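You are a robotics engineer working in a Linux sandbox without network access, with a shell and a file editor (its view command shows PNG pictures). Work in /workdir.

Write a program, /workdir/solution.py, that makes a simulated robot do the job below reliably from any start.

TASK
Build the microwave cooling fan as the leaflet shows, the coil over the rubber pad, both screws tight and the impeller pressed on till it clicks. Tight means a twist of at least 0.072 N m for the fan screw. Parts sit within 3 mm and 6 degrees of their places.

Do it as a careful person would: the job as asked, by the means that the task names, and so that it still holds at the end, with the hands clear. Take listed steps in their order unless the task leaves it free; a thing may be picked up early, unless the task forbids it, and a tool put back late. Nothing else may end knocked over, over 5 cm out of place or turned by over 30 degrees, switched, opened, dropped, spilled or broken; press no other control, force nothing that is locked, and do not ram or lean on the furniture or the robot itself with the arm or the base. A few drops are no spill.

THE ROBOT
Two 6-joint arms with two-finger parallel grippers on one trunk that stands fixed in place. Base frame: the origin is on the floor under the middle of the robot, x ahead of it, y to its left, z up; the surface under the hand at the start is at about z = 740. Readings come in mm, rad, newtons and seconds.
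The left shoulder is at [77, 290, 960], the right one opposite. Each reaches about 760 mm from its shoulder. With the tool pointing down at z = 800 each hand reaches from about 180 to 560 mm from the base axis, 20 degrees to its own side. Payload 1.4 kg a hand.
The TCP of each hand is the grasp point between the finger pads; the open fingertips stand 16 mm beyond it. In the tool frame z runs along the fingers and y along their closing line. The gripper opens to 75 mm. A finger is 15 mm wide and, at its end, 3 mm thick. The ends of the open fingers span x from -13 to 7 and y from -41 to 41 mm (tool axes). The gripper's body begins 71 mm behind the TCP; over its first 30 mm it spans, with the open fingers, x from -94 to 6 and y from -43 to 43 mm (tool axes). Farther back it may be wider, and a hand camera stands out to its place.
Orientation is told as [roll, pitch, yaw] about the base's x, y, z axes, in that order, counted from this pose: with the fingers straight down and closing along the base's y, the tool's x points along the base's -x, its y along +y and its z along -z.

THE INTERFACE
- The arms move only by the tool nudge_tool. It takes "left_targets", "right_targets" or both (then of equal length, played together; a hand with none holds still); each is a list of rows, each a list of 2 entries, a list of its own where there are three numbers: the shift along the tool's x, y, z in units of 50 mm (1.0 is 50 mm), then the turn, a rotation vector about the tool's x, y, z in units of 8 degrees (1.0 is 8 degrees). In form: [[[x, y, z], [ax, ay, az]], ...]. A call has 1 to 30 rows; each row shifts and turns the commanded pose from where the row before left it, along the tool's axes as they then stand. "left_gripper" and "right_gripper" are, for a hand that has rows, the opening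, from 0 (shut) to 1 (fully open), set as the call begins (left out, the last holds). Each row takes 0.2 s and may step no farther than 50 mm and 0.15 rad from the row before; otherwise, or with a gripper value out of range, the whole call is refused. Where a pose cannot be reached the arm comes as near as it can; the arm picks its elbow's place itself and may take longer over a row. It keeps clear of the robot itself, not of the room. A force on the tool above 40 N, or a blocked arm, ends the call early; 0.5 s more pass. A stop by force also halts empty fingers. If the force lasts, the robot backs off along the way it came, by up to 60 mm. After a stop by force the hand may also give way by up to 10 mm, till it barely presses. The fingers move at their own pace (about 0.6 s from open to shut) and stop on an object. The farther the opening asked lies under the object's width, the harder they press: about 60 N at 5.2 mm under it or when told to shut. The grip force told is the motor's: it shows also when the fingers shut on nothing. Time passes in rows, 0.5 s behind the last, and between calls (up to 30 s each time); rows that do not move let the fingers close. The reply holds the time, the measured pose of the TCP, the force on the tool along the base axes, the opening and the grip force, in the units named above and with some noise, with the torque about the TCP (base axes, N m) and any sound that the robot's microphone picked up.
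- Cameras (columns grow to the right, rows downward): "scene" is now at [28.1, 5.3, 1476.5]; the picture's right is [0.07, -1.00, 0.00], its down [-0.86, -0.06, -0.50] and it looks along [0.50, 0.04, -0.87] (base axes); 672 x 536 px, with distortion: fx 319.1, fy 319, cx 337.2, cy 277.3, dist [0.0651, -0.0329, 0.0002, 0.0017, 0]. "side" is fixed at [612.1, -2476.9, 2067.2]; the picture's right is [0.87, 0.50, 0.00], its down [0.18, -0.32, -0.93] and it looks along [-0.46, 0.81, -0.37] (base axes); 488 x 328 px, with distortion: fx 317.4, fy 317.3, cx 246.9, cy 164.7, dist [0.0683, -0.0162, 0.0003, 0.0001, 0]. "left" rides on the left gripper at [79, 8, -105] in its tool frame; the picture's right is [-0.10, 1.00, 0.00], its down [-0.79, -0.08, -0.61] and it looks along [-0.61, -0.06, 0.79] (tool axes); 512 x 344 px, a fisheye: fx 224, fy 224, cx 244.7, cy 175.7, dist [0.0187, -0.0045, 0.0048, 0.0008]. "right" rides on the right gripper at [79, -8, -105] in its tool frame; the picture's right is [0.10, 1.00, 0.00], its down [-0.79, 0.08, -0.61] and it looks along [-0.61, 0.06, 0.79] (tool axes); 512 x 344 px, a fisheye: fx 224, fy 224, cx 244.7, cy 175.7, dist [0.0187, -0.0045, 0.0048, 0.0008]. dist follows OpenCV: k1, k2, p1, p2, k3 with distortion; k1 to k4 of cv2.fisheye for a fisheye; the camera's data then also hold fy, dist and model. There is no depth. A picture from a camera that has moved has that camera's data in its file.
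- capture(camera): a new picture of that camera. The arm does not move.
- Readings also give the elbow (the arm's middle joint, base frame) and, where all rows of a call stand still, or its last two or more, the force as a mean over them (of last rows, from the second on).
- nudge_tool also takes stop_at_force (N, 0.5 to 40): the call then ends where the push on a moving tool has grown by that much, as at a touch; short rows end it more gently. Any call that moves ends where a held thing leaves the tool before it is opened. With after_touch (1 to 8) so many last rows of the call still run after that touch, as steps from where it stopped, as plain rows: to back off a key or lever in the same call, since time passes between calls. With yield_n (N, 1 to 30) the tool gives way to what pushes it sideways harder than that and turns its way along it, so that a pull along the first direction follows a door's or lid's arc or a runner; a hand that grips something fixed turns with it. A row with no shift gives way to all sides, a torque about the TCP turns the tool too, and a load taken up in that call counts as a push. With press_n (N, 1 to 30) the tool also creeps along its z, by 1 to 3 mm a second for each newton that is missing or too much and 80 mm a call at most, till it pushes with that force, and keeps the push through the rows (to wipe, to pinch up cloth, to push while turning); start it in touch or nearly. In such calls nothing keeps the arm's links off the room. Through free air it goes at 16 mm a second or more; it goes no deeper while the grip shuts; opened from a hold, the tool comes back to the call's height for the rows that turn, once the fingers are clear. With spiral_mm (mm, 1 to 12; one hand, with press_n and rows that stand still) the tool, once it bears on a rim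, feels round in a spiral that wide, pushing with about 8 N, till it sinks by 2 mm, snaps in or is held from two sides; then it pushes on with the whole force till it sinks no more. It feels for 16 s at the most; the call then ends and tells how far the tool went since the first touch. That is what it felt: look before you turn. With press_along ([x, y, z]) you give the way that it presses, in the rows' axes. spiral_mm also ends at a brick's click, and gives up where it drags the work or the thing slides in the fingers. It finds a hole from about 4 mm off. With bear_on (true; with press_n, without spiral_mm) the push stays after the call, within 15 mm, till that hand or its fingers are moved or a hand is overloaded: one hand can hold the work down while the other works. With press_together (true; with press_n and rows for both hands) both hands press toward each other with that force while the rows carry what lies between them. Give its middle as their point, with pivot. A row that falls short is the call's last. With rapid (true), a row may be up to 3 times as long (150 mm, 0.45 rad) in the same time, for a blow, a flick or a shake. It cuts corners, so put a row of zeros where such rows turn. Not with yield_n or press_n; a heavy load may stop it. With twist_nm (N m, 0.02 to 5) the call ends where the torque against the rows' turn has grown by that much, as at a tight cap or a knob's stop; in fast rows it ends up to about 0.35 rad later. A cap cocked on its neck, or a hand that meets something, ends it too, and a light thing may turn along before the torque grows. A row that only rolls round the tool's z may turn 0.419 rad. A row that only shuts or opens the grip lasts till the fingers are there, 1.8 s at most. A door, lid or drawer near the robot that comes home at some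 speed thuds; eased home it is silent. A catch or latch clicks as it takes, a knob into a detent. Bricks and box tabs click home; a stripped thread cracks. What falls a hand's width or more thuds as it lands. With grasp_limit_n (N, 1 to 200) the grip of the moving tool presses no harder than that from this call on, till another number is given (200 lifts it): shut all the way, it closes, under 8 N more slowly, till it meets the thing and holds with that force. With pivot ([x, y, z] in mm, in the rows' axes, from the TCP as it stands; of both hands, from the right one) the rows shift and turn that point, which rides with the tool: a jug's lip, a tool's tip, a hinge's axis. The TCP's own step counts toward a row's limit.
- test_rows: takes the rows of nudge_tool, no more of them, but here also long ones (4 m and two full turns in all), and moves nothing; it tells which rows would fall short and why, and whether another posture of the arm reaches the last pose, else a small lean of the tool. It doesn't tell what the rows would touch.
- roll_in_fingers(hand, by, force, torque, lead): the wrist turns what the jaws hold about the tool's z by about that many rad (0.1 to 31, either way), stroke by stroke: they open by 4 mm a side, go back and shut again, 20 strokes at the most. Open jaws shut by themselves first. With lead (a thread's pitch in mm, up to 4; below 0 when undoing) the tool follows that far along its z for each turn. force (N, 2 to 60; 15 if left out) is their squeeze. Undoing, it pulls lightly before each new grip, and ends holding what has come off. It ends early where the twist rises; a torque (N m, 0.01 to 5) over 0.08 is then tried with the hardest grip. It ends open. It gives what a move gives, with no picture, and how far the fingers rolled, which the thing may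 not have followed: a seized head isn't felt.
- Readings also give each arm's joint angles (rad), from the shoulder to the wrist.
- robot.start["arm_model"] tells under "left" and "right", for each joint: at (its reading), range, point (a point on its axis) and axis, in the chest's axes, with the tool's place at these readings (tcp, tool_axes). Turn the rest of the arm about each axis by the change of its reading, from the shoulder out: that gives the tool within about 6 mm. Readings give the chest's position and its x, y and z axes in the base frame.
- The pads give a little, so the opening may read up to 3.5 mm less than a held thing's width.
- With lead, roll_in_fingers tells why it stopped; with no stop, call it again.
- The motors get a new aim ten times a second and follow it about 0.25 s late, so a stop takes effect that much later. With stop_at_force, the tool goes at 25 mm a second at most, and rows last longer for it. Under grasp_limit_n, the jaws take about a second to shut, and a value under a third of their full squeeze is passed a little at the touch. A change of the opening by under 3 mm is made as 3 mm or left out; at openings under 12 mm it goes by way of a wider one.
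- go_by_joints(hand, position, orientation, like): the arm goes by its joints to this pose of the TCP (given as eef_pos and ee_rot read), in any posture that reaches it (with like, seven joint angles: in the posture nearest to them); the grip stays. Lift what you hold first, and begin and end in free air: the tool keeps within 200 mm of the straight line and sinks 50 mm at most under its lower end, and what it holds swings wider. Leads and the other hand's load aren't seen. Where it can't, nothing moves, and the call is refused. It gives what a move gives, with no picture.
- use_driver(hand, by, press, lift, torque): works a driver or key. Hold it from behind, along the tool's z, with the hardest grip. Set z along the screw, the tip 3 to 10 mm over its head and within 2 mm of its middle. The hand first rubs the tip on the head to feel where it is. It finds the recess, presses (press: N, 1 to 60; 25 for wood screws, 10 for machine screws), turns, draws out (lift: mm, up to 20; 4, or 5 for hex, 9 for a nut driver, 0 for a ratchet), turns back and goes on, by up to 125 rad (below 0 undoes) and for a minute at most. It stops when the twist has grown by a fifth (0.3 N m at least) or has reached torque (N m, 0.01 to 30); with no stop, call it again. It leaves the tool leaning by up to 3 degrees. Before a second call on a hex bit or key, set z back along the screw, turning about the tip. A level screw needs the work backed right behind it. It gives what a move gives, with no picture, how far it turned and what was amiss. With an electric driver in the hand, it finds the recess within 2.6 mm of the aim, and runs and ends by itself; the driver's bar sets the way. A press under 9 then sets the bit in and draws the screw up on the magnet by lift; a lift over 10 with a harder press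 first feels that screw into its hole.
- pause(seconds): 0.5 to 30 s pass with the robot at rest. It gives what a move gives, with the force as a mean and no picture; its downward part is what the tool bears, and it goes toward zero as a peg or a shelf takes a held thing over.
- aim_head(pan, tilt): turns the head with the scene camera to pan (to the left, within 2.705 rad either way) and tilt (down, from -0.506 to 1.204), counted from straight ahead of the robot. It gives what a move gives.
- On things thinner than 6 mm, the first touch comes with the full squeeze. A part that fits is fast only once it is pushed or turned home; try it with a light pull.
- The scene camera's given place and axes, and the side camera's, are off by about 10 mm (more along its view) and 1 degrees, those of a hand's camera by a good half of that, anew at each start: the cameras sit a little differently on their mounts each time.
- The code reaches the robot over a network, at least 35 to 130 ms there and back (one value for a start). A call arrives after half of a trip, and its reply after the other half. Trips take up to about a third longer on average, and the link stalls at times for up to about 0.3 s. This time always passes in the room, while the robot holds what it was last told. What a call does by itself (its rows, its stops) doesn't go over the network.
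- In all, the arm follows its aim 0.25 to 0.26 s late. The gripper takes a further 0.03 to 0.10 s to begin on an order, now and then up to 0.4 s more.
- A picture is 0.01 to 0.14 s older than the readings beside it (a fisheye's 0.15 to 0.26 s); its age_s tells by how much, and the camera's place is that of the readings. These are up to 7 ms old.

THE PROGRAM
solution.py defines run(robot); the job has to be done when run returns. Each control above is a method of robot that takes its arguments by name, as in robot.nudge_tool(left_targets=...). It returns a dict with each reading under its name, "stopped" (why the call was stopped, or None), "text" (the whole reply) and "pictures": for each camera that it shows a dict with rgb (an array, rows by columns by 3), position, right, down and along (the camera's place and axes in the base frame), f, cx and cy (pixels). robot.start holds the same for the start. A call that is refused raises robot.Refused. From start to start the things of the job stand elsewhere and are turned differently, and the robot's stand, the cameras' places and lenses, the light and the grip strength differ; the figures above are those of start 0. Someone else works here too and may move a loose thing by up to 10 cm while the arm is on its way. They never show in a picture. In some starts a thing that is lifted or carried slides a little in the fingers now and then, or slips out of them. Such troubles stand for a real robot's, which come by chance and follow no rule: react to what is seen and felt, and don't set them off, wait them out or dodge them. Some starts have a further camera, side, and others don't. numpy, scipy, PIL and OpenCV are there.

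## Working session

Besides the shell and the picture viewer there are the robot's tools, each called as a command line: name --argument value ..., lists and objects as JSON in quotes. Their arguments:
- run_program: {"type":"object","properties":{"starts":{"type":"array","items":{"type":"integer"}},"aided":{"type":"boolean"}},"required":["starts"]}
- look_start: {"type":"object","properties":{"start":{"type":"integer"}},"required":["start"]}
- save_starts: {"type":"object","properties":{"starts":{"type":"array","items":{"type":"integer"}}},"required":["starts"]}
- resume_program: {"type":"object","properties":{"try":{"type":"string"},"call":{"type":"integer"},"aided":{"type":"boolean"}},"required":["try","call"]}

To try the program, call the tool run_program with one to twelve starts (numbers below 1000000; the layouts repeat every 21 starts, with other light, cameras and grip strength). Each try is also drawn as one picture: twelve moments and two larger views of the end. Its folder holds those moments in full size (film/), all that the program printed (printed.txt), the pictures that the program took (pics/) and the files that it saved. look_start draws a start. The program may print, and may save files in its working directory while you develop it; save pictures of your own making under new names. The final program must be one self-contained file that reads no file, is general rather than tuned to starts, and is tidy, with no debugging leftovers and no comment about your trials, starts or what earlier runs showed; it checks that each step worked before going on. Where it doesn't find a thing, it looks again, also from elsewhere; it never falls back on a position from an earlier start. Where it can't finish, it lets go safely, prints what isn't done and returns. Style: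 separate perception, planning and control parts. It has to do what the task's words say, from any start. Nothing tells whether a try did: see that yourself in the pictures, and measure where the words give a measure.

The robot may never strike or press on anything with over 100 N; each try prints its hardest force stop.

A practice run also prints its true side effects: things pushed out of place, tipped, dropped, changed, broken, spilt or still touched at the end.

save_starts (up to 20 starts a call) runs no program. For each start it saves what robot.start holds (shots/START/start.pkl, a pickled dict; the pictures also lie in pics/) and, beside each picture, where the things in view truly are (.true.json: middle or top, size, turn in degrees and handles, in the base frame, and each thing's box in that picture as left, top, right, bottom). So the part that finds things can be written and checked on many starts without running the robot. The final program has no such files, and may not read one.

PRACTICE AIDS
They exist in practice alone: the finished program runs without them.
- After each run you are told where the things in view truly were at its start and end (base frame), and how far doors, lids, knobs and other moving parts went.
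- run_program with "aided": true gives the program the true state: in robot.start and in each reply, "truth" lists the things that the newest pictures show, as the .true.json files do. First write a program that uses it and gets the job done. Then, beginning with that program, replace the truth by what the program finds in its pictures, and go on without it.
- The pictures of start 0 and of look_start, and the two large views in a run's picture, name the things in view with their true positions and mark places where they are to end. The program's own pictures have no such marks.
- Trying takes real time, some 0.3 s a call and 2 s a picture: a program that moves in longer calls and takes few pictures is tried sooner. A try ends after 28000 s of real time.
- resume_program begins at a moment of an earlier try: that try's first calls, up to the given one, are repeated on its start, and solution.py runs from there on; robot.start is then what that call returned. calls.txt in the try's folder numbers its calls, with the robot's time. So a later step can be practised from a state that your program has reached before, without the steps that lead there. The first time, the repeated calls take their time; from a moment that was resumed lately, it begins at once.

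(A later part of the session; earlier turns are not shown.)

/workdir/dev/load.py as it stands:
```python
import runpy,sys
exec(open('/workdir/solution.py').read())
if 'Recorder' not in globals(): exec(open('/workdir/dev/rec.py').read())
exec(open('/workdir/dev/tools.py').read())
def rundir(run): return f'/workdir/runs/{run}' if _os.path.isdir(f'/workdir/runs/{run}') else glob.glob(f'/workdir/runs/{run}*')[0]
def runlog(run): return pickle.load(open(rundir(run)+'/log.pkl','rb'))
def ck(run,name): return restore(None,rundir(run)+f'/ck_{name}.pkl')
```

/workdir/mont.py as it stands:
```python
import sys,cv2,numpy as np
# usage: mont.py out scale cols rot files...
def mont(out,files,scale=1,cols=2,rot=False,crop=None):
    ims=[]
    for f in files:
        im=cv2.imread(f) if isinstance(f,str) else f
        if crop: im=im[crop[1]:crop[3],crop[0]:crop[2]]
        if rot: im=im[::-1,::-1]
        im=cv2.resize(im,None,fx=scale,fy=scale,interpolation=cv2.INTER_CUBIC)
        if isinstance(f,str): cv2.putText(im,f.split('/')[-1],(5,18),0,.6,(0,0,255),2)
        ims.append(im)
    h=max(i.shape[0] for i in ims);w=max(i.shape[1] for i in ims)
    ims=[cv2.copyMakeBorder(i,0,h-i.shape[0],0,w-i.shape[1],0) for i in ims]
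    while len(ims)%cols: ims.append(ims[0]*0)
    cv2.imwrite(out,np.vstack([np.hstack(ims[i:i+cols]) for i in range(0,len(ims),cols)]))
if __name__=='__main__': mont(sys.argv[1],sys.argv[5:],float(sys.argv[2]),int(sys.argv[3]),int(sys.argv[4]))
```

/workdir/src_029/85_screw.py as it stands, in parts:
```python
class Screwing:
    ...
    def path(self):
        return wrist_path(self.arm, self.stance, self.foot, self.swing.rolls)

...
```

```bash
cd /workdir && cat src/90_job.py src/70_scout.py
```

```text
# ======================================================================
# The job
# ======================================================================

def survey(crew):
    crew.wake()
    crew.glance()
    crew.tour()


def draw_near(crew):
    """Brings the base nearer, as far as that is of use and the way is free."""
    transfer = plan_haul(crew.arms, crew.bench)
    if transfer: say(now(), 'PLAN haul', transfer.grasp.arm.side, 'cost %.1f'%transfer.cost, (transfer.goal-crew.bench.base.frame)[:2,3], 'tilt %.2f'%(np.pi-lean(transfer.grasp.tool))) #DBG
    if transfer and hover(crew, transfer.grasp):
        haul(crew.bench, transfer.grasp, transfer.goal)


def gather(crew):
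    """Brings the small parts within easy reach."""
    for _ in range(6):
        transfer = plan_gathering(crew.arms, crew.bench)
        if transfer is None:
            return
        say(now(), 'PLAN drag', transfer.grasp.thing.part.name, transfer.grasp.arm.side, 'cost %.1f'%transfer.cost, transfer.grasp.thing.middle, 'tilt %.2f'%(np.pi-lean(transfer.grasp.tool))) #DBG
        if hover(crew, transfer.grasp):
            drag(crew.bench, transfer.grasp, transfer.goal)


def fetch(crew, slot):
    """Gets a part for this slot into a hand. Returns the arm and the pose in which the part is to end."""
    bench, detours, surprises = crew.bench, 0, []
    for _ in range(8):
        if not any(thing.part is slot.part for thing in bench.loose):
            crew.seek(slot.part)
        transfer = plan_fetch(crew.arms, bench, slot, detours)
        if transfer is None:
            raise Failed(f"no {slot.part.name} lies within reach")
        grasp = transfer.grasp
        say(now(), 'PLAN', slot.part.name, grasp.arm.side, 'relay '+grasp.thing.part.name if transfer.relay else '', 'cost %.1f'%transfer.cost, grasp.thing.middle, 'tilt %.2f %.2f'%(np.pi-lean(grasp.tool), np.pi-lean(transfer.goal@inverse(grasp.held))), 'J6 %.1f %.1f'%tuple(grasp.arm.calibration.joints(np.array([grasp.tool,transfer.goal@inverse(grasp.held)]))[0][:,5]), 'bend %.2f %.2f'%(grasp.bend,grasp.arm.kinematics.bend(grasp.arm.calibration.joints(transfer.goal@inverse(grasp.held))[0])), 'grip', grasp.grip and grasp.grip.width, 'askew %.2f'%grasp.askew) #DBG
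        if not hover(crew, grasp):
            surprises.append(grasp.thing)
            if surprises.count(grasp.thing) > 2:
                raise Gone(grasp.thing)
            continue
        if grasp.grip is None:
            drag(bench, grasp, transfer.goal)
            continue
        pick(bench, grasp, 3.2 if transfer.relay and grasp.thing.part is not SCREW else 2.0)
        if not transfer.relay:
            return grasp.arm, (plan_fitting([present_grasp(grasp.arm)], slot, bench, bench.relief()) or transfer).goal
        set_down(crew, grasp.arm, transfer.goal)
        detours += grasp.thing.part is slot.part
    raise Failed(f"the {slot.part.name} could not be taken up")


def fill(crew, slot):
    if slot not in crew.bench.built:
        arm, goal = fetch(crew, slot)
        Fitting(crew, arm, slot, goal).run()


def tighten(crew, slot):
    fill(crew, slot)
    Screwing(crew, slot).run()


def list_steps():
    """The leaflet's steps with their wording. The screws are tightened once both stand in their holes."""
    steps = [(f"fit the {slot.part.name}", fill, slot) for slot in LEAFLET]
    screws = [slot for slot in LEAFLET if slot.part is SCREW]
    after = LEAFLET.index(screws[-1]) + 1
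    return steps[:after] + [("tighten a screw", tighten, slot) for slot in screws] + steps[after:]


def get_clear(crew):
    """Lifts the working hand, with its load, off whatever it is at."""
    arm = crew.working
    if arm.load:
        arm.ease()
    else:
        arm.release(arm.opening + RELEASE_ROOM)
    points = Hand.finger_points(round(arm.opening)) if arm.load is None else arm.load.points
    points = apply(arm.tool, points)
    below = max(crew.bench.relief().widened(12.0)[BENCH.cells(points)].max(), TABLE_Z)
    arm.rise(np.clip(below + 20 - points[:, 2].min(), 15, 130), speed=60)


def recover(crew, trouble):
    """After a mishap: gets the hand clear and empty, and finds again what is no longer where it was."""
    arm, bench, lost = crew.working, crew.bench, None
    if arm:
        if arm.load and (isinstance(trouble, Slipped) or arm.opening < arm.load.least_opening):
            lost = arm.load.at(arm.tool)
            arm.release(lost.part.grips[0].width + RELEASE_ROOM)
        arm.mishaps.append(arm.joints)
        get_clear(crew)
    if isinstance(trouble, Gone) and trouble.thing is bench.base:
        crew.seek_base()
    elif isinstance(trouble, Gone):
        lost = trouble.thing
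        bench.remove(lost)
    for arm in crew.arms:
        if arm.load:
            set_down(crew, arm, plan_parking(arm, bench))
    if lost:
        crew.seek(lost.part, lost.middle)


def persist(crew, step, *arguments, attempts=12):
    """Does a step, starting it anew after each mishap."""
    trouble = None
    for _ in range(attempts):
        try:
            if trouble:
                recover(crew, trouble)
            return step(crew, *arguments)
        except Failed as failure:
            print(f"Trouble: {failure}.")
            say(now(), 'TROUBLE', failure); report(crew.arms[0].robot) #DBG
            trouble = failure
    raise trouble


def stand_down(crew):
    """Puts down whatever is still held, and brings the hands to the robot's sides."""
    try:
        if crew.working:
            get_clear(crew)
        for arm in crew.arms:
            if arm.load:
                set_down(crew, arm, plan_parking(arm, crew.bench))
        crew.withdraw()
    except Failed as failure:
        print(f"The hands could not be withdrawn: {failure}.")


def prepare(crew, step):
    """Does a step that merely makes the work easier."""
    try:
        persist(crew, step, attempts=3)
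    except Failed as trouble:
        recover(crew, trouble)


def run(robot):
    crew, steps = Crew(robot), list_steps()
    try:
        survey(crew)
        prepare(crew, draw_near)
        prepare(crew, gather)
        while steps:
            persist(crew, *steps[0][1:])
            steps.pop(0)
            if all(slot.seat < STATOR_TOP for slot in crew.bench.built):
                prepare(crew, draw_near)
        print("The fan is built.")
    except Failed as failure:
        print(f"Given up, as {failure}. Not done: {'; '.join(wording for wording, *_ in steps)}.")
    stand_down(crew)


# ======================================================================
# Control: moving about and looking round
# ======================================================================

class Crew:
    """The two arms at the bench. One works while the other waits at its side."""

    # Poses of the left hand (x, y, yaw, pitch), high and near the robot; the right hand's are mirrored.
    WAITING = (255, 470, 0.5, 0.0)
    FIRST_VIEWS = ((300, 400, 0, -0.55), (320, 270, -0.5, -0.35), (290, 240, 0, 0.1), (330, 110, 0, -0.55),
                   (300, 40, -0.9, 0), (275, 300, 0, -0.1), WAITING)
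    HEIGHT = 950.0

    def __init__(self, robot):
        self.arms = [Arm(robot, side) for side in SIDES]
        self.bench = Bench()
        self.pictures = []
        self.working = None

    def posture(self, arm, x, y, yaw, pitch):
        side = np.sign(arm.kinematics.root[1])
        return arm.calibration.joints(tool_pose((x, side * y, self.HEIGHT), side * yaw, pitch))[0]

    def travel(self, arm, joints, opening=None):
        """Brings an arm to a posture, over all that stands on the bench."""
        if self.working not in (None, arm):
            self.withdraw()
        self.working = arm
        arm.resynchronise()
        widest = max(opening or 0, arm.opening)
        arm.follow(plan_transit(arm.calibration, self.bench.relief(), arm.joints, joints, widest, arm.load), opening=opening)

    def approach(self, arm, tool, opening=None):
        joints, margin = arm.calibration.joints(tool)
        if margin < 0.01:
            raise Failed(f"the {arm.side} arm does not reach there")
        self.travel(arm, joints, opening)

    def withdraw(self):
        if self.working:
            self.travel(self.working, self.posture(self.working, *self.WAITING))
            self.working = None

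    def view(self, arm, target, distance, earlier=()):
        """A picture of a place, in a list; the list is empty if this arm cannot look there."""
        postures = np.array([picture.joints for picture in earlier if picture.arm is arm])
        joints = plan_view(arm, target, self.bench.relief(), distance, postures)
        if joints is None:
            return []
        self.travel(arm, joints, None if arm.load else Hand.FULL_OPENING)
        return [arm.photograph()]

    def views(self, target, distances):
        """Pictures of a place from several sides, by the working arm unless it is loaded or does not reach."""
        pictures = []
        for arm in sorted(self.arms, key=lambda arm: (arm.load is not None, arm is not self.working)):
            for distance in distances[len(pictures):]:
                pictures += self.view(arm, target, distance, pictures)
        return pictures

    def wake(self):
        """Brings both arms to their sides, and finds how their cameras sit."""
        for arm in self.arms:
            arm.resynchronise()
            arm.follow(joint_line(arm.joints, self.posture(arm, *self.WAITING)), opening=Hand.FULL_OPENING)
            wide = arm.photograph()
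            arm.grip(35)
            arm.calibration.find_mount([wide, arm.photograph()])

    def glance(self):
        """Finds the base and the leaflet from near the robot, before any hand goes out over the bench."""
        for arm in self.arms:
            pictures = []
            for view in self.FIRST_VIEWS:
                arm.follow(joint_line(arm.joints, self.posture(arm, *view)), opening=Hand.FULL_OPENING)
                pictures.append(arm.photograph())
            arm.calibration.find_tint(pictures)
            self.pictures += pictures
        calibrate(self.bench.find_base(self.pictures))
        self.bench.refine(self.pictures, 16)
        self.bench.clutter, self.bench.bare = map_clutter(self.pictures, self.bench.things)
        self.bench.clutter[self.bench.clutter > TABLE_Z + 25] += 55

    def tour(self):
        """Looks at the base from many postures, which calibrates the arms, and over the whole bench."""
        for arm in self.arms:
            pictures = []
            for distance in (290, 330, 270, 310):
                pictures += self.view(arm, self.bench.base.middle, distance, pictures)
            self.pictures += pictures
            self.bench.refine(self.pictures, 8)
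            for _ in range(3):
                self.pictures += self.view(arm, least_seen(arm, self.bench, self.pictures), 290)
        self.bench.refine(self.pictures, 8)
        self.bench.survey(self.pictures)
        self.bench.refine(self.pictures, 2)
        self.bench.clutter, self.bench.bare = map_clutter(self.pictures, self.bench.things)

    def seek(self, part, near=None):
        """Looks for a missing part: round a place, then in the first pictures, then afresh all over the bench."""
        bench, wanted = self.bench, self.bench.missing(part)
        misleading = [thing for thing in bench.vacated if thing.part is part and bench.times_vacated(thing) > 1]
        if near is not None:
            bench.find(part, self.views(np.r_[near[:2], TABLE_Z], (280, 250)), Chart.around(near, 140), ignored=misleading)
        if bench.missing(part) == wanted:
            bench.find(part, self.pictures, ignored=bench.vacated)
        if bench.missing(part) == wanted:
            pictures = []
            for arm in sorted(self.arms, key=lambda arm: arm is not self.working):
                for _ in range(5):
                    pictures += self.view(arm, least_seen(arm, bench, pictures), 270)
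            bench.find(part, pictures, ignored=misleading)
            if misleading and bench.missing(part) == wanted:
                bench.find(part, pictures)

    def seek_base(self):
        """Makes sure of the base's place, and looks for it anew if it has been moved."""
        pictures = self.views(self.bench.base.middle, (300, 330, 280))
        if all(self.bench.sight_base(picture) is None for picture in pictures):
            self.bench.find_base(pictures)

    def confirm_built(self, slot):
        """Makes sure that a part is in its slot, looking from other sides where it does not show."""
        bench = self.bench
        shown = [bench.shows_built(self.working.photograph(), slot)]
        if not any(shown):
            shown += [bench.shows_built(picture, slot) for picture in self.views((bench.base.frame @ slot.frame)[:3, 3], (230, 260))]
        if not any(shown) and shown.count(False) > 1:
            raise Failed(f"the {bench.built.pop(slot).part.name} is not in its place")
```

```bash
cd /workdir && cat dev/n1.py | head -30; grep -n -m1 -B3 -A3 'PLAN haul' runs/029_start354/say.txt | cut -c1-220; python - <<'E'
import pickle,numpy as np
import sys
sys.path.insert(0,'dev')
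from load import *
L=runlog('029_start354')
print(type(L), len(L))
print(L[90].keys() if isinstance(L[90],dict) else [type(x) for x in L[90]])
E
```

```text
exec(open('/workdir/dev/load.py').read())
start,log=runlog(sys.argv[1]); name=sys.argv[2]; last=None
for i,(n,k,r) in enumerate(log,1):
    if not int(sys.argv[3])<=i<=int(sys.argv[4]): continue
    T=[(tuple(int(x) for x in t['centre']),int(t['yaw']),int(t['tilt'])) for t in r.get('truth') or [] if t['name']==name]
    g=' '.join('%s %.1f/%.0f'%(h[0],r[h+'_gripper_width'],r[h+'_gripper_force']) for h in SIDES if h+'_gripper' in k)
    if T and T!=last or g and len(sys.argv)>5: print(i,n[:5],g,k.get('grasp_limit_n',''),T)
    last=T or last
1-CHECKPOINT 0 call 67 t 124.5 cpu 19
2-missing []
3:[67] PLAN haul left cost 0.7 [ 6. 90.] tilt 0.40
4-  ~ [70] resight base q0.69 n310 d [1.6 0.2 0.4] [-1  5 -2] colour 0.81
5-     land [71] [-0.39 -1.62  0.45] bend 0.72
6-  ~ [72] resight base q0.68 n257 d [-1.8 -2.8  0.4] [-1  4 -5] colour 0.82
<class 'tuple'> 2Traceback (most recent call last):
  File "<stdin>", line 7, in <module>
IndexError: tuple index out of range
```

```bash
cd /workdir && cat src/22_hand.py; cat dev/m.py | head -40; ls runs/029_start354 runs/029_start354/pics | head -70 | tr '\n' ' '
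```

```text
class Hand:
    """The gripper in the tool's frame."""

    TIP = 16.0
    FRONT = 6.5
    BACK = -4.2
    SKIN = 1.0
    PAD = np.array([0.0, 0.0, 12.0])
    FULL_OPENING = 75.0
    FULL_SQUEEZE = 200.0
    # Up the finger: z, its thickness, the x of its back edge and how far its inner face recedes.
    PROFILE = np.array([[TIP, 2.65, BACK, 0.0], [4.0, 4.75, -15.5, 0.0], [-12.0, 7.55, -30.0, 0.9],
                        [-29.0, 14.6, -45.2, 1.9], [-50.0, 23.2, -64.0, 3.0], [-58.0, 24.5, -72.0, 3.0]])
    CASING = [((-94, 7), (-45, 45), (-101, -70)), ((-78, -10), (-34, 34), (-235, -101)), ((-76, 7), (-45, 45), (-70, -57)),
              ((55, 102), (-31, 31), (-142, -90)), ((-10, 75), (-22, 22), (-150, -122))]
    CORNERS = np.array([corner for extent in CASING for corner in itertools.product(*extent)], float)

    @classmethod
    def finger(cls, opening, side, levels):
        """Corners of one finger, four at each of the chosen levels of the profile."""
        return np.array([[(x, side * (opening / 2 + y), z) for x, y in
                          ((cls.FRONT, gap), (cls.FRONT, thick), (back, thick), (back, gap))]
                         for z, thick, back, gap in cls.PROFILE[levels]])

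    @classmethod
    @lru_cache(maxsize=64)
    def shape(cls, opening):
        shape = Shape()
        for side in (-1, 1):
            corners = cls.finger(opening, side, slice(None))
            shape.block(corners[:3].reshape(-1, 3)).block(corners[2:].reshape(-1, 3))
            shape.line(corners[0, 0], *corners[:5, 1])
            if opening > 30:
                shape.line(corners[0, 0], *corners[:4, 3])
        wide = max(45, opening / 2 + 25)
        shape.block(list(itertools.product((-94, 7), (-wide, wide), (-72, -57))))
        shape.block(list(itertools.product((-12, 7), (-opening / 2 - 1, opening / 2 + 1), (-57, -45))))
        for extent in cls.CASING[:2]:
            shape.block(list(itertools.product(*extent)))
        return shape

    @classmethod
    @lru_cache(maxsize=64)
    def finger_points(cls, opening):
        """Points all over the fingers, densest at their ends."""
        points = []
        for side in (-1, 1):
            corners = cls.finger(opening, side, slice(None))
            for z in np.r_[16:-12:-4, -12:-60:-7.5]:
                ring = np.apply_along_axis(lambda c: np.interp(-z, -cls.PROFILE[:, 0], c), 0, corners)
                spacing = 4 + (cls.TIP - z) / 14
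                points += [ring, *(between(a, b, spacing) for a, b in zip(ring, np.roll(ring, 1, 0)))]
        return np.vstack(points)

    @classmethod
    @lru_cache(maxsize=1)
    def casing_points(cls):
        points = []
        for extent in cls.CASING:
            grid = np.meshgrid(*(np.linspace(a, b, 2 + int((b - a) / 16)) for a, b in extent), indexing="ij")
            grid = np.stack(grid, -1).reshape(-1, 3)
            points.append(grid[(grid[..., None] == extent).any((1, 2))])
        return np.vstack(points)

    @classmethod
    def lowest(cls, tools, opening):
        """The height of the lowest corner of the fingertips."""
        corners = np.vstack([cls.finger(opening, side, [0])[0] for side in (-1, 1)]) + (0, 0, cls.SKIN)
        return apply(tools, corners)[..., 2].min(-1)
import sys,glob,cv2
sys.path.insert(0,'/workdir')
from mont import mont
# m.py COLS SCALE start:call[-call][/tag] ... (run from env R)
import os,pickle
R=os.environ.get('R','024'); ims=[]
for a in sys.argv[3:]:
    s,c=a.split(':'); c=[int(x) for x in c.split('-')]
    for f in sorted(glob.glob(f'/workdir/runs/{R}_start{s}/seen/*.jpg')):
        if c[0]<=int(os.path.basename(f)[:4])<=c[-1]: ims.append(cv2.imread(f))
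mont('/workdir/v/a.png',ims,float(sys.argv[2]),int(sys.argv[1]))
runs/029_start354: calls.txt ck_0.pkl ck_1.pkl ck_2.pkl ck_3.pkl ck_4.pkl ck_5.pkl ck_end.pkl ck_g.pkl film film.png log.pkl pics printed.txt say.txt seen solution.py  runs/029_start354/pics: 000_left.json 000_left.png 000_right.json 000_right.png 000_scene.json 000_scene.png 000_side.json 000_side.png 003_left.json 003_left.png 006_left.json 006_left.png 010_right.json 010_right.png 012_right.json 012_right.png 014_left.json 014_left.png 017_left.json 017_left.png 019_left.json 019_left.png 022_left.json 022_left.png 024_left.json 024_left.png 027_left.json 027_left.png 029_left.json 029_left.png 032_right.json 032_right.png 034_right.json 034_right.png 037_right.json 037_right.png 039_right.json 039_right.png 042_right.json 042_right.png 044_right.json 044_right.png 047_right.json 047_right.png 050_left.json 050_left.png 052_left.json 052_left.png 055_left.json 055_left.png 
```

```bash
cd /workdir && grep -n 'PLATE_X\|POST_X' src/*.py | head -4; python dev/n1.py 029_start354 'rotor' 60 104 | cut -c1-200; python - <<'E'
exec(open('/workdir/dev/load.py').read())
start,log=runlog('029_start354')
print(sorted({t['name'] for t in start['truth']}))
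for i in (70,90,94,96,97,98,99,100,101):
    r=log[i-1][2]
    print(i,log[i-1][0],r['left_eef_pos'],r['left_ee_rot'],[(t['name'][:12],t['centre'],t['yaw'],t['tilt']) for t in r.get('truth') or [] if 'rotor' in t['name'] or 'base' in t['name']])
E
rm -f v/a.png; R=029 python dev/m.py 2 1.0 354:70-104
```

```text
src/24_parts.py:2:POST_X = 22.5
src/24_parts.py:5:PLATE_X, PLATE_Y, PLATE_TOP = 69.2, 56.8, 12.0
src/24_parts.py:11:    shape = Shape(spacing=4.0).block(list(itertools.product((-PLATE_X, PLATE_X), (-PLATE_Y, PLATE_Y), (0, PLATE_TOP))))
src/24_parts.py:12:    shape.rectangle((-PLATE_X, PLATE_X), (-PLATE_Y, PLATE_Y), PLATE_TOP, rounding=3)
['blue bearing bridge', 'brass spacer', 'fan base', 'fan impeller', 'fan rotor', 'fan screw block', 'fan stator', 'flat bearing bridge', 'green screwdriver', 'rotor block', 'rubber grommet', 'stator rest', 'thrust collar']Traceback (most recent call last):
  File "<stdin>", line 6, in <module>
KeyError: 'left_eef_pos'
```

View /workdir/v/a.png

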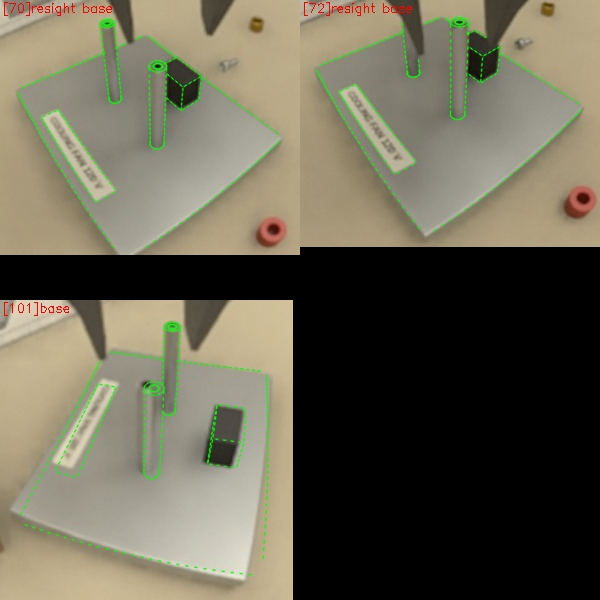

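```bash
cd /workdir && python dev/n1.py 029_start354 'fan rotor' 1 104 | cut -c1-200; python - <<'E'
exec(open('/workdir/dev/load.py').read())
start,log=runlog('029_start354')
for t in start['truth']: print(t['name'],t['centre'],t['yaw'],t['tilt'],t.get('size'))
for i in (90,94,96,97,98,99,100):
    r=log[i-1][2]
    print(i,log[i-1][0],r.get('left_eef_pos'),r.get('left_ee_rot'),[(t['name'][:12],t['centre'],t['yaw'],t['tilt']) for t in r.get('truth') or [] if 'rotor' in t['name'] or 'base' in t['name']])
E
sed -n 1,140p src/24_parts.py
```

```text
1 go_by   [((440, 127, 781), -130, 0)]
97 nudge   [((399, 172, 754), -143, 98)]
98 nudge   [((401, 171, 754), -137, 90)]
fan base [545.0, 25.0, 776.0] -179.0 0 [140.0, 115.0, 72.0]
rubber grommet [622.0, 241.0, 745.0] -59.0 0 [18.0, 18.0, 10.0]
brass spacer [302.0, 235.0, 745.0] -171.0 0 [14.0, 14.0, 10.0]
rubber grommet [302.0, 187.0, 745.0] -136.0 0 [18.0, 18.0, 10.0]
brass spacer [396.0, 59.0, 745.0] 83.0 0 [14.0, 14.0, 10.0]
brass spacer [387.0, 150.0, 745.0] -84.0 0 [14.0, 14.0, 10.0]
flat bearing bridge [322.0, 299.0, 744.0] -60.0 0 [61.0, 18.0, 8.0]
fan rotor [440.0, 127.0, 781.0] -130.0 0 [27.0, 27.0, 82.0]
fan stator [419.0, 253.0, 754.0] 72.0 8 [59.0, 69.0, 30.0]
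blue bearing bridge [319.0, 120.0, 746.0] 167.0 0 [61.0, 18.0, 12.0]
thrust collar [442.0, 15.0, 745.0] -124.0 0 [14.0, 14.0, 10.0]
fan impeller [321.0, -101.0, 753.0] 8.0 0 [97.0, 97.0, 26.0]
fan screw block [442.0, -150.0, 748.0] -90.0 0 [70.0, 32.0, 16.0]
green screwdriver [507.0, -262.0, 755.0] -19.0 0 [204.0, 34.0, 31.0]
rotor block [552.0, 240.0, 749.0] -90.0 0 [48.0, 48.0, 19.0]
stator rest [496.0, 360.0, 745.0] -90.0 0 [72.0, 76.0, 11.0]
90 nudge_tool [509.5, 97.6, 815.1] [-0.031, -0.307, -0.472] [('fan base', [531.0, 74.0, 776.0], 157.0, 0), ('fan rotor', [440.0, 127.0, 781.0], -130.0, 0), ('rotor block', [552.0, 240.0, 749.0], -90.0, 0)]
94 nudge_tool [509.4, 120.2, 814.5] [-0.023, -0.286, -0.462] [('fan base', [527.0, 94.0, 776.0], 143.0, 0), ('fan rotor', [440.0, 127.0, 781.0], -130.0, 0), ('rotor block', [552.0, 240.0, 749.0], -90.0, 0)]
96 nudge_tool [511.1, 122.4, 815.4] [-0.047, -0.292, -0.452] [('fan base', [527.0, 96.0, 777.0], 142.0, 1), ('fan rotor', [440.0, 127.0, 781.0], -130.0, 0), ('rotor block', [552.0, 240.0, 749.0], -90.0, 0)]
97 nudge_tool [528.9, 142.0, 816.1] [-0.004, -0.332, -0.461] [('fan base', [542.0, 114.0, 777.0], 128.0, 1), ('fan rotor', [399.0, 172.0, 754.0], -143.0, 98), ('rotor block', [552.0, 240.0, 749.0], -90.0, 0)]
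98 nudge_tool [524.6, 141.2, 813.4] [-0.009, -0.319, -0.465] [('fan base', [541.0, 115.0, 776.0], 128.0, 0), ('fan rotor', [401.0, 171.0, 754.0], -137.0, 90), ('rotor block', [552.0, 240.0, 749.0], -90.0, 0)]
99 nudge_tool [524.2, 140.8, 813.4] [-0.009, -0.319, -0.466] [('fan base', [541.0, 115.0, 776.0], 128.0, 0), ('fan rotor', [401.0, 171.0, 754.0], -137.0, 90), ('rotor block', [552.0, 240.0, 749.0], -90.0, 0)]
100 nudge_tool [523.4, 141.4, 845.5] [-0.009, -0.316, -0.466] [('fan base', [541.0, 115.0, 776.0], 128.0, 0), ('fan rotor', [401.0, 171.0, 754.0], -137.0, 90), ('rotor block', [552.0, 240.0, 749.0], -90.0, 0)]

POST_X = 22.5
MOTOR_Y = -2.7
POST_TOP = 72.0
PLATE_X, PLATE_Y, PLATE_TOP = 69.2, 56.8, 12.0
SHANK = 13.0
SCREW_HEAD = 4.6


def base_shape():
    shape = Shape(spacing=4.0).block(list(itertools.product((-PLATE_X, PLATE_X), (-PLATE_Y, PLATE_Y), (0, PLATE_TOP))))
    shape.rectangle((-PLATE_X, PLATE_X), (-PLATE_Y, PLATE_Y), PLATE_TOP, rounding=3)
    shape.rectangle((-35.3, 35.3), (-50.9, -38.6), PLATE_TOP)
    shape.box((-11.7, 11.7), (24.7, 40.0), (PLATE_TOP, 33.3))
    for x in (-POST_X, POST_X):
        shape.cylinder(x, MOTOR_Y, (PLATE_TOP, POST_TOP), 3.95, hole=1.9)
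    return shape


def ring_shape(radius, hole):
    return Shape(1.5).cylinder(0, 0, (0.5, 9.75), radius, hole)


def bridge_shape(hole):
    shape = Shape().block(list(itertools.product((-29.5, 29.5), (-9, 9), (0, 8))))
    for z in (0, 8):
        shape.rectangle((-30.5, 30.5), (-9, 9), z, rounding=5.2)
        for quarter, (x, y) in enumerate(((1, 1), (-1, 1), (-1, -1), (1, -1))):
            shape.circle(25.3 * x, 3.8 * y, z, 5.2, arc=(quarter * np.pi / 2, (quarter + 1) * np.pi / 2))
    return shape.circle(-POST_X, 0, 8, hole).circle(POST_X, 0, 8, hole)


def rotor_shape():
    shape = Shape().circle(0, 0, 81.5, 2.2).circle(0, 0, 41, 12.4)
    for zs, radius in (((0, 13), 3), ((13, 21), 6.3), ((21, 40), 13.4), ((41, 48.5), 6.25), ((48.5, 80.6), 3.05)):
        shape.cylinder(0, 0, zs, radius)
    return shape


def stator_shape():
    shape = Shape(2.5).box((-29.5, 29.5), (-20.5, 19.6), (0.1, 18), rounding=1).circle(0, 0, 18, 14.9)
    for side in (-1, 1):
        shape.circle(side * POST_X, 0, 18, 4.4)
        shape.box(sorted((side * 19.2, side * 29.5)), (19.6, 41.5), (0, 17.6))
        shape.box(sorted((side * 16.5, side * 19.2)), (20.7, 48.3), (-6.3, 23.5))
        shape.line((side * 6.3, 25, 23.3), (side * 6.3, 42, 23.3))
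    return shape.block(list(itertools.product((-16.5, 16.5), (22.7, 46.3), (-4.7, 23))))


def screw_shape():
    return Shape(1.2).cylinder(0, 0, (0, SHANK), 2.2).cylinder(0, 0, (SHANK, SHANK + SCREW_HEAD), 4.3)


def impeller_shape():
    shape = Shape(3.0).cylinder(0, 0, (0, 26), 11.3)
    radii, angles, heights = np.array([(11.3, -0.61, 3.3), (29.4, -0.51, 3.3), (48.1, -0.40, 3.3), (52.2, -0.16, 6.6),
                                       (52.2, 0.21, 11.8), (48.4, 0.45, 15.1), (29.4, 0.40, 15.1), (11.3, 0.35, 15.1)]).T
    for blade in np.arange(5) * 0.4 * np.pi:
        outline = np.c_[radii * np.cos(angles + blade), radii * np.sin(angles + blade), heights]
        shape.line(*outline).block(np.vstack([outline - 1.5 * UP, outline - 2.0 * UP]))
    return shape


@dataclass(frozen=True)
class Grip:
    """Where the pads meet a part. The closing line is its x or y axis (0, 1), or any way across a round part.

    To merely bring the part nearer, a grip may be taken the other way round even if it is for one way only,
    and the line may be askew by the swivel: the part turns as the fingers shut.
    """

    point: tuple
    width: float
    axis: int = None
    cost: float = 0.0
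    swivel: float = 0.0
    one_way: bool = False

    def squared(self, in_hand):
        """The part's pose in the tool's frame once the pads have centred it and squared it up."""
        axes, closing = in_hand[:3, :3], np.array([0.0, 1.0, 0.0])
        across = unit(closing - axes[1, 2] * axes[:, 2]) if self.axis is None else axes[:, self.axis]
        squaring = unit(np.cross(across * np.sign(across[1]), closing)) * np.arccos(min(abs(across[1]), 1))
        point = apply(in_hand, self.point)
        return pose(rotation(squaring), point * (1, 0, 1)) @ shift(*-point) @ in_hand


@dataclass(frozen=True)
class Colour:
    """Ranges of brightness, redness and blueness, counted from the bare table's."""

    brightness: tuple = (-9, 9)
    redness: tuple = (-9, 9)
    blueness: tuple = (-9, 9)


BARE = Colour((-0.45, 0.3), (-0.05, 0.06), (-0.07, 0.055))
STEEL = Colour((-0.5, 9), (-0.18, 0), (0.12, 0.32))
IRON = Colour((-1.4, 0), (-0.18, 0.02), (0.08, 0.35))
GREY = Colour((-1.6, 9), (-0.16, 0.04), (0.04, 0.3))
CREAM = Colour((0.1, 9), (-0.16, 0), (0.05, 0.19))
BLACK = Colour((-9, -0.95), (-0.2, 0.15), (-0.1, 0.4))
BLUE = Colour(blueness=(0.33, 9))
RED = Colour(redness=(0.33, 9), blueness=(-0.15, 9))
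WOOD = Colour((-0.8, 0.4), (0.08, 0.3), (-0.45, -0.1))
YELLOW = Colour(blueness=(-9, -0.3))


@dataclass(frozen=True)
class Patch:
    """A part's colour as seen from above, at which height it shows, and over which range of the part's y."""

    colour: Colour
    height: float
    ys: tuple = (-99, 99)


@dataclass(eq=False)
class Part:
    """A kind of part. Its origin is the middle of its underside, where it meets its guide.

    The fingers shut on it with each of the squeezes (N) in turn.
    """

    name: str
    shape: Shape
    patches: tuple
    grips: tuple = ()
    period: float = 0.0
    mass: float = 0.01
    squeezes: tuple = (Hand.FULL_SQUEEZE,)
    rest: np.ndarray = field(default_factory=lambda: np.eye(4))

    @property
    def keyed(self):
        """Whether it has to be turned the right way to fit."""
        return self.period >= np.pi


BRIDGE_GRIPS = (Grip((0, 0, 4), 18, axis=1, swivel=1.0), Grip((0, 0, 4), 61, axis=0, cost=0.5))
```

```bash
cd /workdir && sed -n 140,230p src/24_parts.py; cat src/45_bench.py
```

```text
BRIDGE_GRIPS = (Grip((0, 0, 4), 18, axis=1, swivel=1.0), Grip((0, 0, 4), 61, axis=0, cost=0.5))
RING_GRIPS = (Grip((0, 0, 5), 14),)
POST_GRIPS = tuple(Grip((x, MOTOR_Y, 65), 7.9) for x in (-POST_X, POST_X))

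BASE = Part("base", base_shape(), (Patch(STEEL, PLATE_TOP),), POST_GRIPS, 2 * np.pi)
GROMMET = Part("grommet", ring_shape(8.9, 4.4), (Patch(BLACK, 6),), (Grip((0, 0, 5), 18),), squeezes=(10,))
SPACER = Part("spacer", ring_shape(6.8, 4.55), (Patch(YELLOW, 6),), RING_GRIPS)
COLLAR = Part("collar", ring_shape(6.9, 3.5), (Patch(RED, 6),), RING_GRIPS)
FLAT_BRIDGE = Part("flat bridge", bridge_shape(4.5).circle(0, 0, 8, 5.6).circle(0, 0, 8, 3.4), (Patch(STEEL, 7),),
                   BRIDGE_GRIPS, np.pi, 0.03)
BLUE_BRIDGE = Part("blue bridge", bridge_shape(2.9).cylinder(0, 0, (8, 12), 7.8, hole=3.2), (Patch(BLUE, 7),),
                   BRIDGE_GRIPS, np.pi, 0.03)
ROTOR = Part("rotor", rotor_shape(), (Patch(GREY, 28), Patch(GREY, 37)), (Grip((0, 0, 60), 6),), mass=0.08)
STATOR = Part("stator", stator_shape(), (Patch(IRON, 20, (-21, 18)), Patch(YELLOW, 27, (23, 45))),
              (Grip((0, 7, 10), 59, axis=0), Grip((0, 14, 10), 69, axis=1, cost=2.0)), 2 * np.pi, 0.3,
              rest=shift(0, 0, 3.0) @ turn(0, 0.145))
SCREW = Part("screw", screw_shape(), (Patch(GREY, 4),), (Grip((0, 0, 16.5), 8.6, axis=1, swivel=1.5, one_way=True),),
             squeezes=(5, Hand.FULL_SQUEEZE), rest=shift(0, 0, 3.6) @ turn(1, 1.38) @ shift(0, 0, -9))
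IMPELLER = Part("impeller", impeller_shape(), (Patch(CREAM, 10),), (Grip((0, 0, 23), 22.6),), 0.4 * np.pi, 0.03)


@dataclass(frozen=True)
class Slot:
    """A part's place: what guides it in, its x on the base, its height where it meets the guide and when home.

    Of the depths under the guide's top, down to the first the part may still rest on it, and from the second
    it is surely in. It may then meet a further guide.
    """

    part: Part
    guide: Part
    x: float
    entry: float
    seat: float
    depths: tuple = (4.5, 4.5)
    then: "Slot" = None

    @property
    def frame(self):
        return shift(self.x, MOTOR_Y, self.seat)


def on_both_posts(part, guide, *heights):
    return [Slot(part, guide, x, *heights) for x in (-POST_X, POST_X)]


SHAFT_TOP = 99.3
STATOR_TOP = 58.0
BRIDGE_TOP = 76.0
SCREW_HOME = 61.6
THREAD_PITCH = 0.8
LEAFLET = [
    *on_both_posts(GROMMET, BASE, POST_TOP, 12),
    Slot(FLAT_BRIDGE, BASE, 0, POST_TOP, 22),
    *on_both_posts(SPACER, BASE, POST_TOP, 30),
    Slot(ROTOR, FLAT_BRIDGE, 0, 30, 17.8),
    Slot(STATOR, BASE, 0, POST_TOP, 40),
    *on_both_posts(SPACER, BASE, POST_TOP, STATOR_TOP),
    Slot(BLUE_BRIDGE, ROTOR, 0, SHAFT_TOP, 68, then=Slot(BLUE_BRIDGE, BASE, 0, POST_TOP, 68, (0.8, 0.8))),
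    *on_both_posts(SCREW, BLUE_BRIDGE, BRIDGE_TOP, 66, (2.0, 6.0)),
    Slot(COLLAR, ROTOR, 0, SHAFT_TOP, 80),
    Slot(IMPELLER, ROTOR, 0, SHAFT_TOP, 90, (2.2, 2.2)),
]


@dataclass(eq=False)
class Thing:
    """One part, where it is thought to be."""

    part: Part
    frame: np.ndarray

    @property
    def middle(self):
        return apply(self.frame, self.part.shape.ball[0])

    @property
    def radius(self):
        return self.part.shape.ball[1]

    @property
    def upright(self):
        """A frame in the thing, at its middle, with the axes of the room."""
        return pose(self.frame[:3, :3].T, self.part.shape.ball[0])

    def swung(self, angles):
        """Twists of the thing about the vertical through its middle."""
        return self.upright @ turn(2, angles) @ inverse(self.upright)

# ======================================================================
# Perception: what stands where
# ======================================================================

class Bench:
    """What is known of the bench: the base with what is built on it, the loose parts and all else."""

    SEARCH_ORDER = (STATOR, IMPELLER, BLUE_BRIDGE, ROTOR, FLAT_BRIDGE, COLLAR, SPACER, GROMMET, SCREW)
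    LANDMARKS = (BLUE_BRIDGE, FLAT_BRIDGE, COLLAR, SPACER, GROMMET)
    LEAST_SCORE, GOOD_FIT = 0.1, 0.58

    def __init__(self):
        self.base = None
        self.built = {}
        self.loose = []
        self.vacated = []
        self.clutter = np.zeros(BENCH.size, np.float32)
        self.bare = np.zeros(BENCH.size, bool)

    @property
    def assembly(self):
        return [self.base] + [Thing(thing.part, self.base.frame @ thing.frame) for thing in self.built.values()]

    @property
    def things(self):
        return self.assembly + self.loose

    @property
    def top(self):
        """How high the assembly stands over the table."""
        return max(apply(thing.frame, thing.part.shape.points)[:, 2].max() for thing in self.assembly) - TABLE_Z

    def relief(self, without=None, lenient=False):
        """What the hands must clear. Lenient: whatever unknown lies close round the thing left out is taken as low."""
        clutter = self.clutter.copy()
        if lenient:
            clutter[(norm(BENCH.centres() - without.middle[:2]) < without.radius + 25) & (clutter < TABLE_Z + 33)] = 0
        return Relief([thing for thing in self.things if thing is not without], clutter, without)

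    def foreseen(self, part):
        """The bench as it will be when the last part of this kind is due."""
        due = max(index for index, slot in enumerate(LEAFLET) if slot.part is part)
        later = copy.copy(self)
        later.built = {slot: Thing(slot.part, slot.frame) for slot in LEAFLET[:due]}
        later.loose = [thing for thing in self.loose if any(slot.part is thing.part for slot in LEAFLET[due:])]
        return later

    def entry(self, slot):
        """Where a part's origin meets its guide as that truly stands, in the base's frame."""
        point = apply(slot.frame, (slot.entry - slot.seat) * UP)
        for its_slot, thing in self.built.items():
            if thing.part is slot.guide:
                return apply(thing.frame @ inverse(its_slot.frame), point)
        return point

    def missing(self, part):
        """How many parts of this kind are neither built in nor known on the bench."""
        return sum(slot.part is part for slot in LEAFLET) - sum(thing.part is part for thing in self.things)

    def times_vacated(self, thing):
        """How often a part of this kind has been taken from this place, or sought there in vain."""
        return sum(gone.part is thing.part and norm(gone.middle - thing.middle) < 15 for gone in self.vacated)

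    def sight(self, picture, thing, held=None):
        """A thing in a picture, with the hand and whatever else may hide it."""
        camera = picture.camera
        screens = [(Hand.shape(round(picture.opening)), picture.tool)]
        way = thing.middle - camera[:3, 3]
        for other in self.things + [held] * (held is not None):
            offset = other.middle - camera[:3, 3]
            aside = norm(offset - way * np.clip(offset @ way / (way @ way), 0, 1))
            if aside < thing.radius + other.radius and (other.part is not thing.part or norm(offset - way) > 8):
                screens.append((other.part.shape, other.frame))
        return Sight(picture, thing.part.shape, camera, screens)

    def best_sights(self, pictures, thing, count):
        """The sights that show most of a thing, and from nearest."""
        distances = [norm(picture.camera[:3, 3] - thing.middle) for picture in pictures]
        sights = [(self.sight(picture, thing), d) for picture, d in zip(pictures, distances) if d < 560]
        shown = np.array([len(sight.edges(thing.frame)[0]) for sight, _ in sights])
        merits = shown / np.array([d for _, d in sights]) ** 2
        return [sights[i][0] for i in np.argsort(-merits)[:count] if shown[i] > max(0.5 * shown.max(), 12)]

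    def scout_base(self, sight):
        """Fits the base to one picture, however far off the arm's calibration may be."""
        near = Chart.around(self.base.middle, 145)
        frame = search(BASE, BASE.rest, [sight.picture], [sight.picture.clear], near, 1, np.arange(0, np.pi, 0.1))[0][1]
        way = unit(frame[:3, 3] - sight.camera[:3, 3])
        steps = np.vstack([lattice(2.5, 8, 8, 0) + depth * way for depth in (-20, 0, 20)])
        return max((locate([sight], frame @ turn(2, flip), steps, spread(10, 0.06), turn(2, [-0.05, 0, 0.05]),
                           (6, 5, 4, 3, 2, 2, 1.5, 1.5)) for flip in (0, np.pi)), key=lambda fit: fit.quality)

    def base_sightings(self, fits):
        """Those fits of the base, each with its sight, that are good and agree with its heading."""
        return [Sighting(sight.picture, self.base, inverse(sight.camera) @ fit.frame, 1.5 * fit.covariance) for sight, fit in fits
                if fit.quality > self.GOOD_FIT and abs(wrap(heading(fit.frame) - heading(self.base.frame))) < 0.5]

    def find_base(self, pictures):
        """Finds the base wherever it stands. Returns its sightings, by which the arms may be calibrated."""
        rough = search(BASE, BASE.rest, pictures, [p.clear for p in pictures], BENCH, 1, np.arange(0, np.pi, 0.3))[0][1]
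        former, self.base = self.base, Thing(BASE, rough)
        fits = [(sight, self.scout_base(sight)) for sight in self.best_sights(pictures, self.base, 14)]
        best = max((fit for _, fit in fits if fit.quality > self.GOOD_FIT), key=lambda fit: fit.quality * np.sqrt(fit.count), default=None)
        if best is None:
            self.base = former
            raise Failed("the fan's base is not to be seen")
        self.base.frame = planar(*best.frame[:2, 3], heading(best.frame))
        return self.base_sightings(fits)

    def refine(self, pictures, reach):
        """Calibrates the arms by the base and by the small flat parts, each sought this far from its place."""
        fits = []
        for sight in self.best_sights(pictures, self.base, 24):
            fit = locate([sight], self.base.frame, lattice(2, reach, reach, 0), spread(8, 0.04), reaches=(5, 4, 3, 2, 1.5, 1.5))
            fits.append((sight, fit if fit.quality > self.GOOD_FIT or self.loose else self.scout_base(sight)))
        sightings = self.base_sightings(fits)
        for thing in [thing for thing in self.loose if thing.part in self.LANDMARKS]:
            for sight in self.best_sights(pictures, thing, 7):
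                fit = locate([sight], thing.frame, lattice(1.5, 5, 5, 0), spread((4, 4, 0.1), (1e-3, 1e-3, 0.05)))
                way = inverse(fit.frame) @ sight.camera[:, 3]
                covariance = spread(0.003 * norm(way), 1.0)
                covariance[:3, :3] += 0.01 * np.outer(way[:3], way[:3])
                if fit.quality > 0.5:
                    sightings.append(Sighting(sight.picture, thing, inverse(sight.camera) @ fit.frame, covariance))
        if sightings:
            calibrate(sightings)

    def find(self, part, pictures, chart=BENCH, rests=None, ignored=()):
        """Adds those of the missing parts of a kind that the pictures show."""
        masks = [picture.beside([*self.things, *ignored]) for picture in pictures]
        rated = []
        for rest in rests or [part.rest]:
            for score, frame in search(part, rest, pictures, masks, chart, self.missing(part) + 5):
                thing = Thing(part, frame)
                sights = self.best_sights(pictures, thing, 4) if score > self.LEAST_SCORE else []
                if sights:
                    quality = self.settle(thing, sights)
                    rated.append((0.5 * score + quality - 0.02 * self.times_vacated(thing), thing))
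                    DBG.append((part.name,score,quality,thing)) #DBG
        for merit, thing in sorted(rated, key=lambda pair: -pair[0]):
            if merit > 0.58 and self.missing(part) and all(norm(thing.middle - other.middle) > 9 for other in self.things):
                self.loose.append(thing)

    @staticmethod
    def settle(thing, sights):
        """Fits a thing that lies on the table to its sights. Returns how well they show it, each by itself."""
        if thing.part is SCREW:
            shines = sorted(locate_screw([sight], thing, 5)[1] for sight in sights)
            thing.frame = locate_screw(sights, thing, 6)[0]
            return 0.38 + 0.02 * min(shines[-2:][0] + 5, 0) - 0.006 * np.clip(gleam_around(sights, thing) + 27, -9, 30)
        tilt, swing = 0.12 if thing.part is STATOR else 1e-3, 4 / thing.radius * (thing.part.period > 0)
        turns = thing.swung(np.unique(np.array([-0.7, 0, 0.7]) * swing))
        doubt = spread((3, 3, 0.5 + 30 * tilt), (tilt, tilt, swing + 1e-3), thing.upright)
        steps = lattice(2, 8, 8, 4) + 2 * UP if thing.part is STATOR else lattice(1.5, 5, 5, 0)
        thing.frame = locate(sights, thing.frame, steps, doubt, turns, (4, 3, 3, 2, 2, 1.5)).frame
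        return np.mean([fit_pose([sight], thing.frame, spread(1.5, 1e-3), (3, 2, 1.5)).quality for sight in sights])

    def survey(self, pictures):
        """Finds the missing parts, and maps what else stands about."""
        for part in self.SEARCH_ORDER:
            if self.missing(part):
                self.find(part, pictures)
        self.clutter, self.bare = map_clutter(pictures, self.things)

    def remove(self, thing):
        """Notes that a loose thing is no longer where it was."""
        self.loose.remove(thing)
        self.vacated.append(Thing(thing.part, thing.frame))
        self.bare |= norm(BENCH.centres() - thing.middle[:2]) < thing.radius + 6

    def resight(self, thing, picture, reach):
        """A loose thing's pose by a close picture, sought this far from where it was; or None if it is not there."""
        sight, large = self.sight(picture, thing), thing.radius > 20
        if thing.part is SCREW:
            frame, shine = locate_screw([sight], thing, reach, HEADINGS if reach > 5 else np.arange(-2, 3) * 0.15, close=True)
            seen('resight screw', sight, Fit(frame,0,shine/60,0), thing.frame) #DBG
            return frame if shine > max(48 - 100 * scan(sight, frame, np.zeros((1, 3)))[0], 0) else None
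        tilt = 0.05 if thing.part is STATOR else 0.012 if large else 1e-3
        swing = 0.1 * (thing.part.period > 0)
        doubt = spread((4, 4, 3 if large else 0.5), (tilt, tilt, swing + 1e-3), thing.upright)
        turns = thing.swung(np.unique(swing * lattice(0.5, reach / 8 + 0.5)))
        fit = locate([sight], thing.frame, lattice(1 + (reach > 12), reach, reach, 0), doubt, turns)
        seen('resight '+thing.part.name, sight, fit, thing.frame, 'colour %.2f'%colour_shown(sight, Thing(thing.part, fit.frame))) #DBG
        likeness = 0.2 if thing.part is FLAT_BRIDGE else colour_shown(sight, Thing(thing.part, fit.frame))
        if fit.quality < max(0.36 if large else 0.28, 0.57 - 0.6 * likeness):
            return None
        point = thing.part.grips[0].point
        sunk = (apply(thing.frame, point) - apply(fit.frame, point))[2]
        return along_ray(fit.frame, picture.camera[:3, 3], sunk * (thing.part is not STATOR), point)

    def follow(self, thing, picture, reaches=(4,)):
        """Betters a loose thing's pose, seeking it ever farther. Returns whether it is there."""
        for reach in reaches:
            frame = self.resight(thing, picture, reach)
            if frame is not None:
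                thing.frame = frame
                return True
        return False

    def sight_base(self, picture, held=None, last=None, turns=(np.eye(4),)):
        """The base's pose as this picture shows it, with the arm's error at that posture; or None.

        Where the base is all but hidden, its last sighting holds.
        """
        sight = self.sight(picture, self.base, held)
        if last is not None and len(sight.edges(last)[0]) < 45:
            return last
        fit = locate([sight], self.base.frame, lattice(1.5, 6, 6, 0), spread(4, 0.02), turns, (5, 4, 3, 2, 2, 1.5, 1.5))
        seen('base', sight, fit, self.base.frame) #DBG
        if fit.quality < 0.37 or fit.count < 35:
            return None
        self.base.frame = planar(*fit.frame[:2, 3], heading(fit.frame))
        return fit.frame

    def sight_built(self, picture, base, thing, held=None):
        """Follows a built part within its play. Returns whether its colour and its edges show."""
        frame = base @ thing.frame
        sight = self.sight(picture, Thing(thing.part, frame), held)
        play = spread((0.3, 0.3, 0.1), (1e-3, 1e-3, 1e-3 + 0.02 * thing.part.keyed))
        fit = fit_pose([sight], frame, play, (3, 2, 2, 1.5, 1.5))
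        colour = colour_shown(sight, Thing(thing.part, fit.frame))
        seen('built '+thing.part.name, sight, fit, frame, 'colour %.2f'%colour) #DBG
        if fit.quality > 0.5:
            thing.frame = inverse(base) @ fit.frame
        return bool(colour > (0.22 if thing.part is SCREW else 0.03) and colour + fit.quality > 0.5)

    def shows_built(self, picture, slot):
        """Whether a picture shows a part in its slot; None if it does not show the base."""
        base = self.sight_base(picture)
        return None if base is None else self.sight_built(picture, base, self.built[slot])


def colour_shown(sight, thing):
    """How much of a thing's visible skin has one of its colours."""
    picture, shape = sight.picture, thing.part.shape
    points = shape.skin[::1 + len(shape.skin) // 1500]
    points = points[~shape.hides(apply(inverse(thing.frame), sight.camera[:3, 3]), points, -1.1)]
    pixels = picture.project(apply(inverse(sight.camera) @ thing.frame, points))
    columns, rows = np.rint(pixels[picture.inside(pixels)]).astype(int).T
    shares = np.maximum.reduce([picture.share(patch.colour) for patch in thing.part.patches])[rows, columns]
    clear = picture.clear[rows, columns]
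    return (shares * clear / 255).sum() / (clear.sum() + 5)


@dataclass(eq=False)
class Load:
    """A part in a hand, with its pose in the tool's frame and the pose from which it was taken up."""

    part: Part
    grip: Grip
    in_hand: np.ndarray
    origin: np.ndarray

    @property
    def least_opening(self):
        """An opening under which the pads cannot be holding the part."""
        return max(1.8, 0.7 * self.grip.width - 4)

    def at(self, tool):
        return Thing(self.part, tool @ self.in_hand)

    @property
    def points(self):
        skin = self.part.shape.skin
        return apply(self.in_hand, skin[::1 + len(skin) // 400])

    def resight(self, picture):
        """Follows the part where it has slid or swung between the pads. Its distance is not taken from the picture."""
        camera, down = picture.arm.calibration.mount, unit(-picture.tool[2, :3] * (1, 0, 1))
        sight = Sight(picture, self.part.shape, camera, [(Hand.shape(round(picture.opening, 1)), np.eye(4))])
        pivot = pose(self.in_hand[:3, :3].T @ np.c_[np.cross((0, 1, 0), down), (0, 1, 0), down], self.grip.point)
        swing = 0.008 if self.part.shape.ball[1] < 11 else 0.04
        doubt = spread((0.4, 0.2, 1.2), (0.008, swing, 0.008), pivot)
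        ray = np.r_[unit(apply(inverse(self.in_hand), camera[:3, 3]) - self.grip.point), 0, 0, 0]
        loose = doubt + 4 * np.outer(ray, ray)
        swings = pivot @ turn(1, np.arange(-2, 3) * 1.7 * swing) @ inverse(pivot)
        fit = fit_pose([sight], self.in_hand, loose, (3, 2, 2, 1.5, 1.5))
        overhang = (-(self.points - apply(self.in_hand, self.grip.point)) @ down).max()
        slid = locate([sight], self.in_hand, np.arange(-2, overhang + 6)[:, None] * down, loose, swings)
        best = slid if slid.quality > max(fit.quality + 0.15, 0.5) else fit
        twist, weights = to_twist(inverse(self.in_hand) @ best.frame), np.linalg.solve(doubt, ray)
        before = self.in_hand #DBG
        self.in_hand = self.in_hand @ from_twist(twist - ray * (weights @ twist) / (weights @ ray))
        seen('held '+self.part.name, sight, replace(best,frame=self.in_hand), before, 'slid' if best is slid else '', self.in_hand[:3,3]) #DBG

    def settle_screw(self, picture):
        """Finds how a screw has skewed as the pads took its head. The bare table must lie behind it."""
        tool, head = picture.tool, shift(*self.grip.point)
        across = unit(np.cross((0, 1, 0), self.in_hand[:3, 2]))
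        axes = head @ pose(self.in_hand[:3, :3].T @ np.c_[across, np.cross(self.in_hand[:3, 2], across), self.in_hand[:3, 2]])
        leans, slides = lattice(0.04, 0.33, 0), lattice(0.4, 1.3, 0.5, 2.1)
        frames = [tool @ self.in_hand @ axes @ from_twist(np.r_[0, 0, 0, lean, 0]) @ inverse(axes) for lean in leans]
        penalties = (norm(leans / 0.15) ** 2)[:, None] + norm(slides / (0.8, 0.4, 1.2)) ** 2
        sight = Sight(picture, SCREW.shape, picture.camera)
        frame, shine = locate_steel([sight], frames, slides @ (tool @ self.in_hand @ axes)[:3, :3].T, 0.3 * penalties)
        seen('settled screw', sight, Fit(frame,0,shine/60,0), tool @ self.in_hand, 'lean', rotation_vector((inverse(tool@self.in_hand@axes)@frame@axes)[:3,:3])) #DBG
        self.in_hand = inverse(tool) @ frame
```

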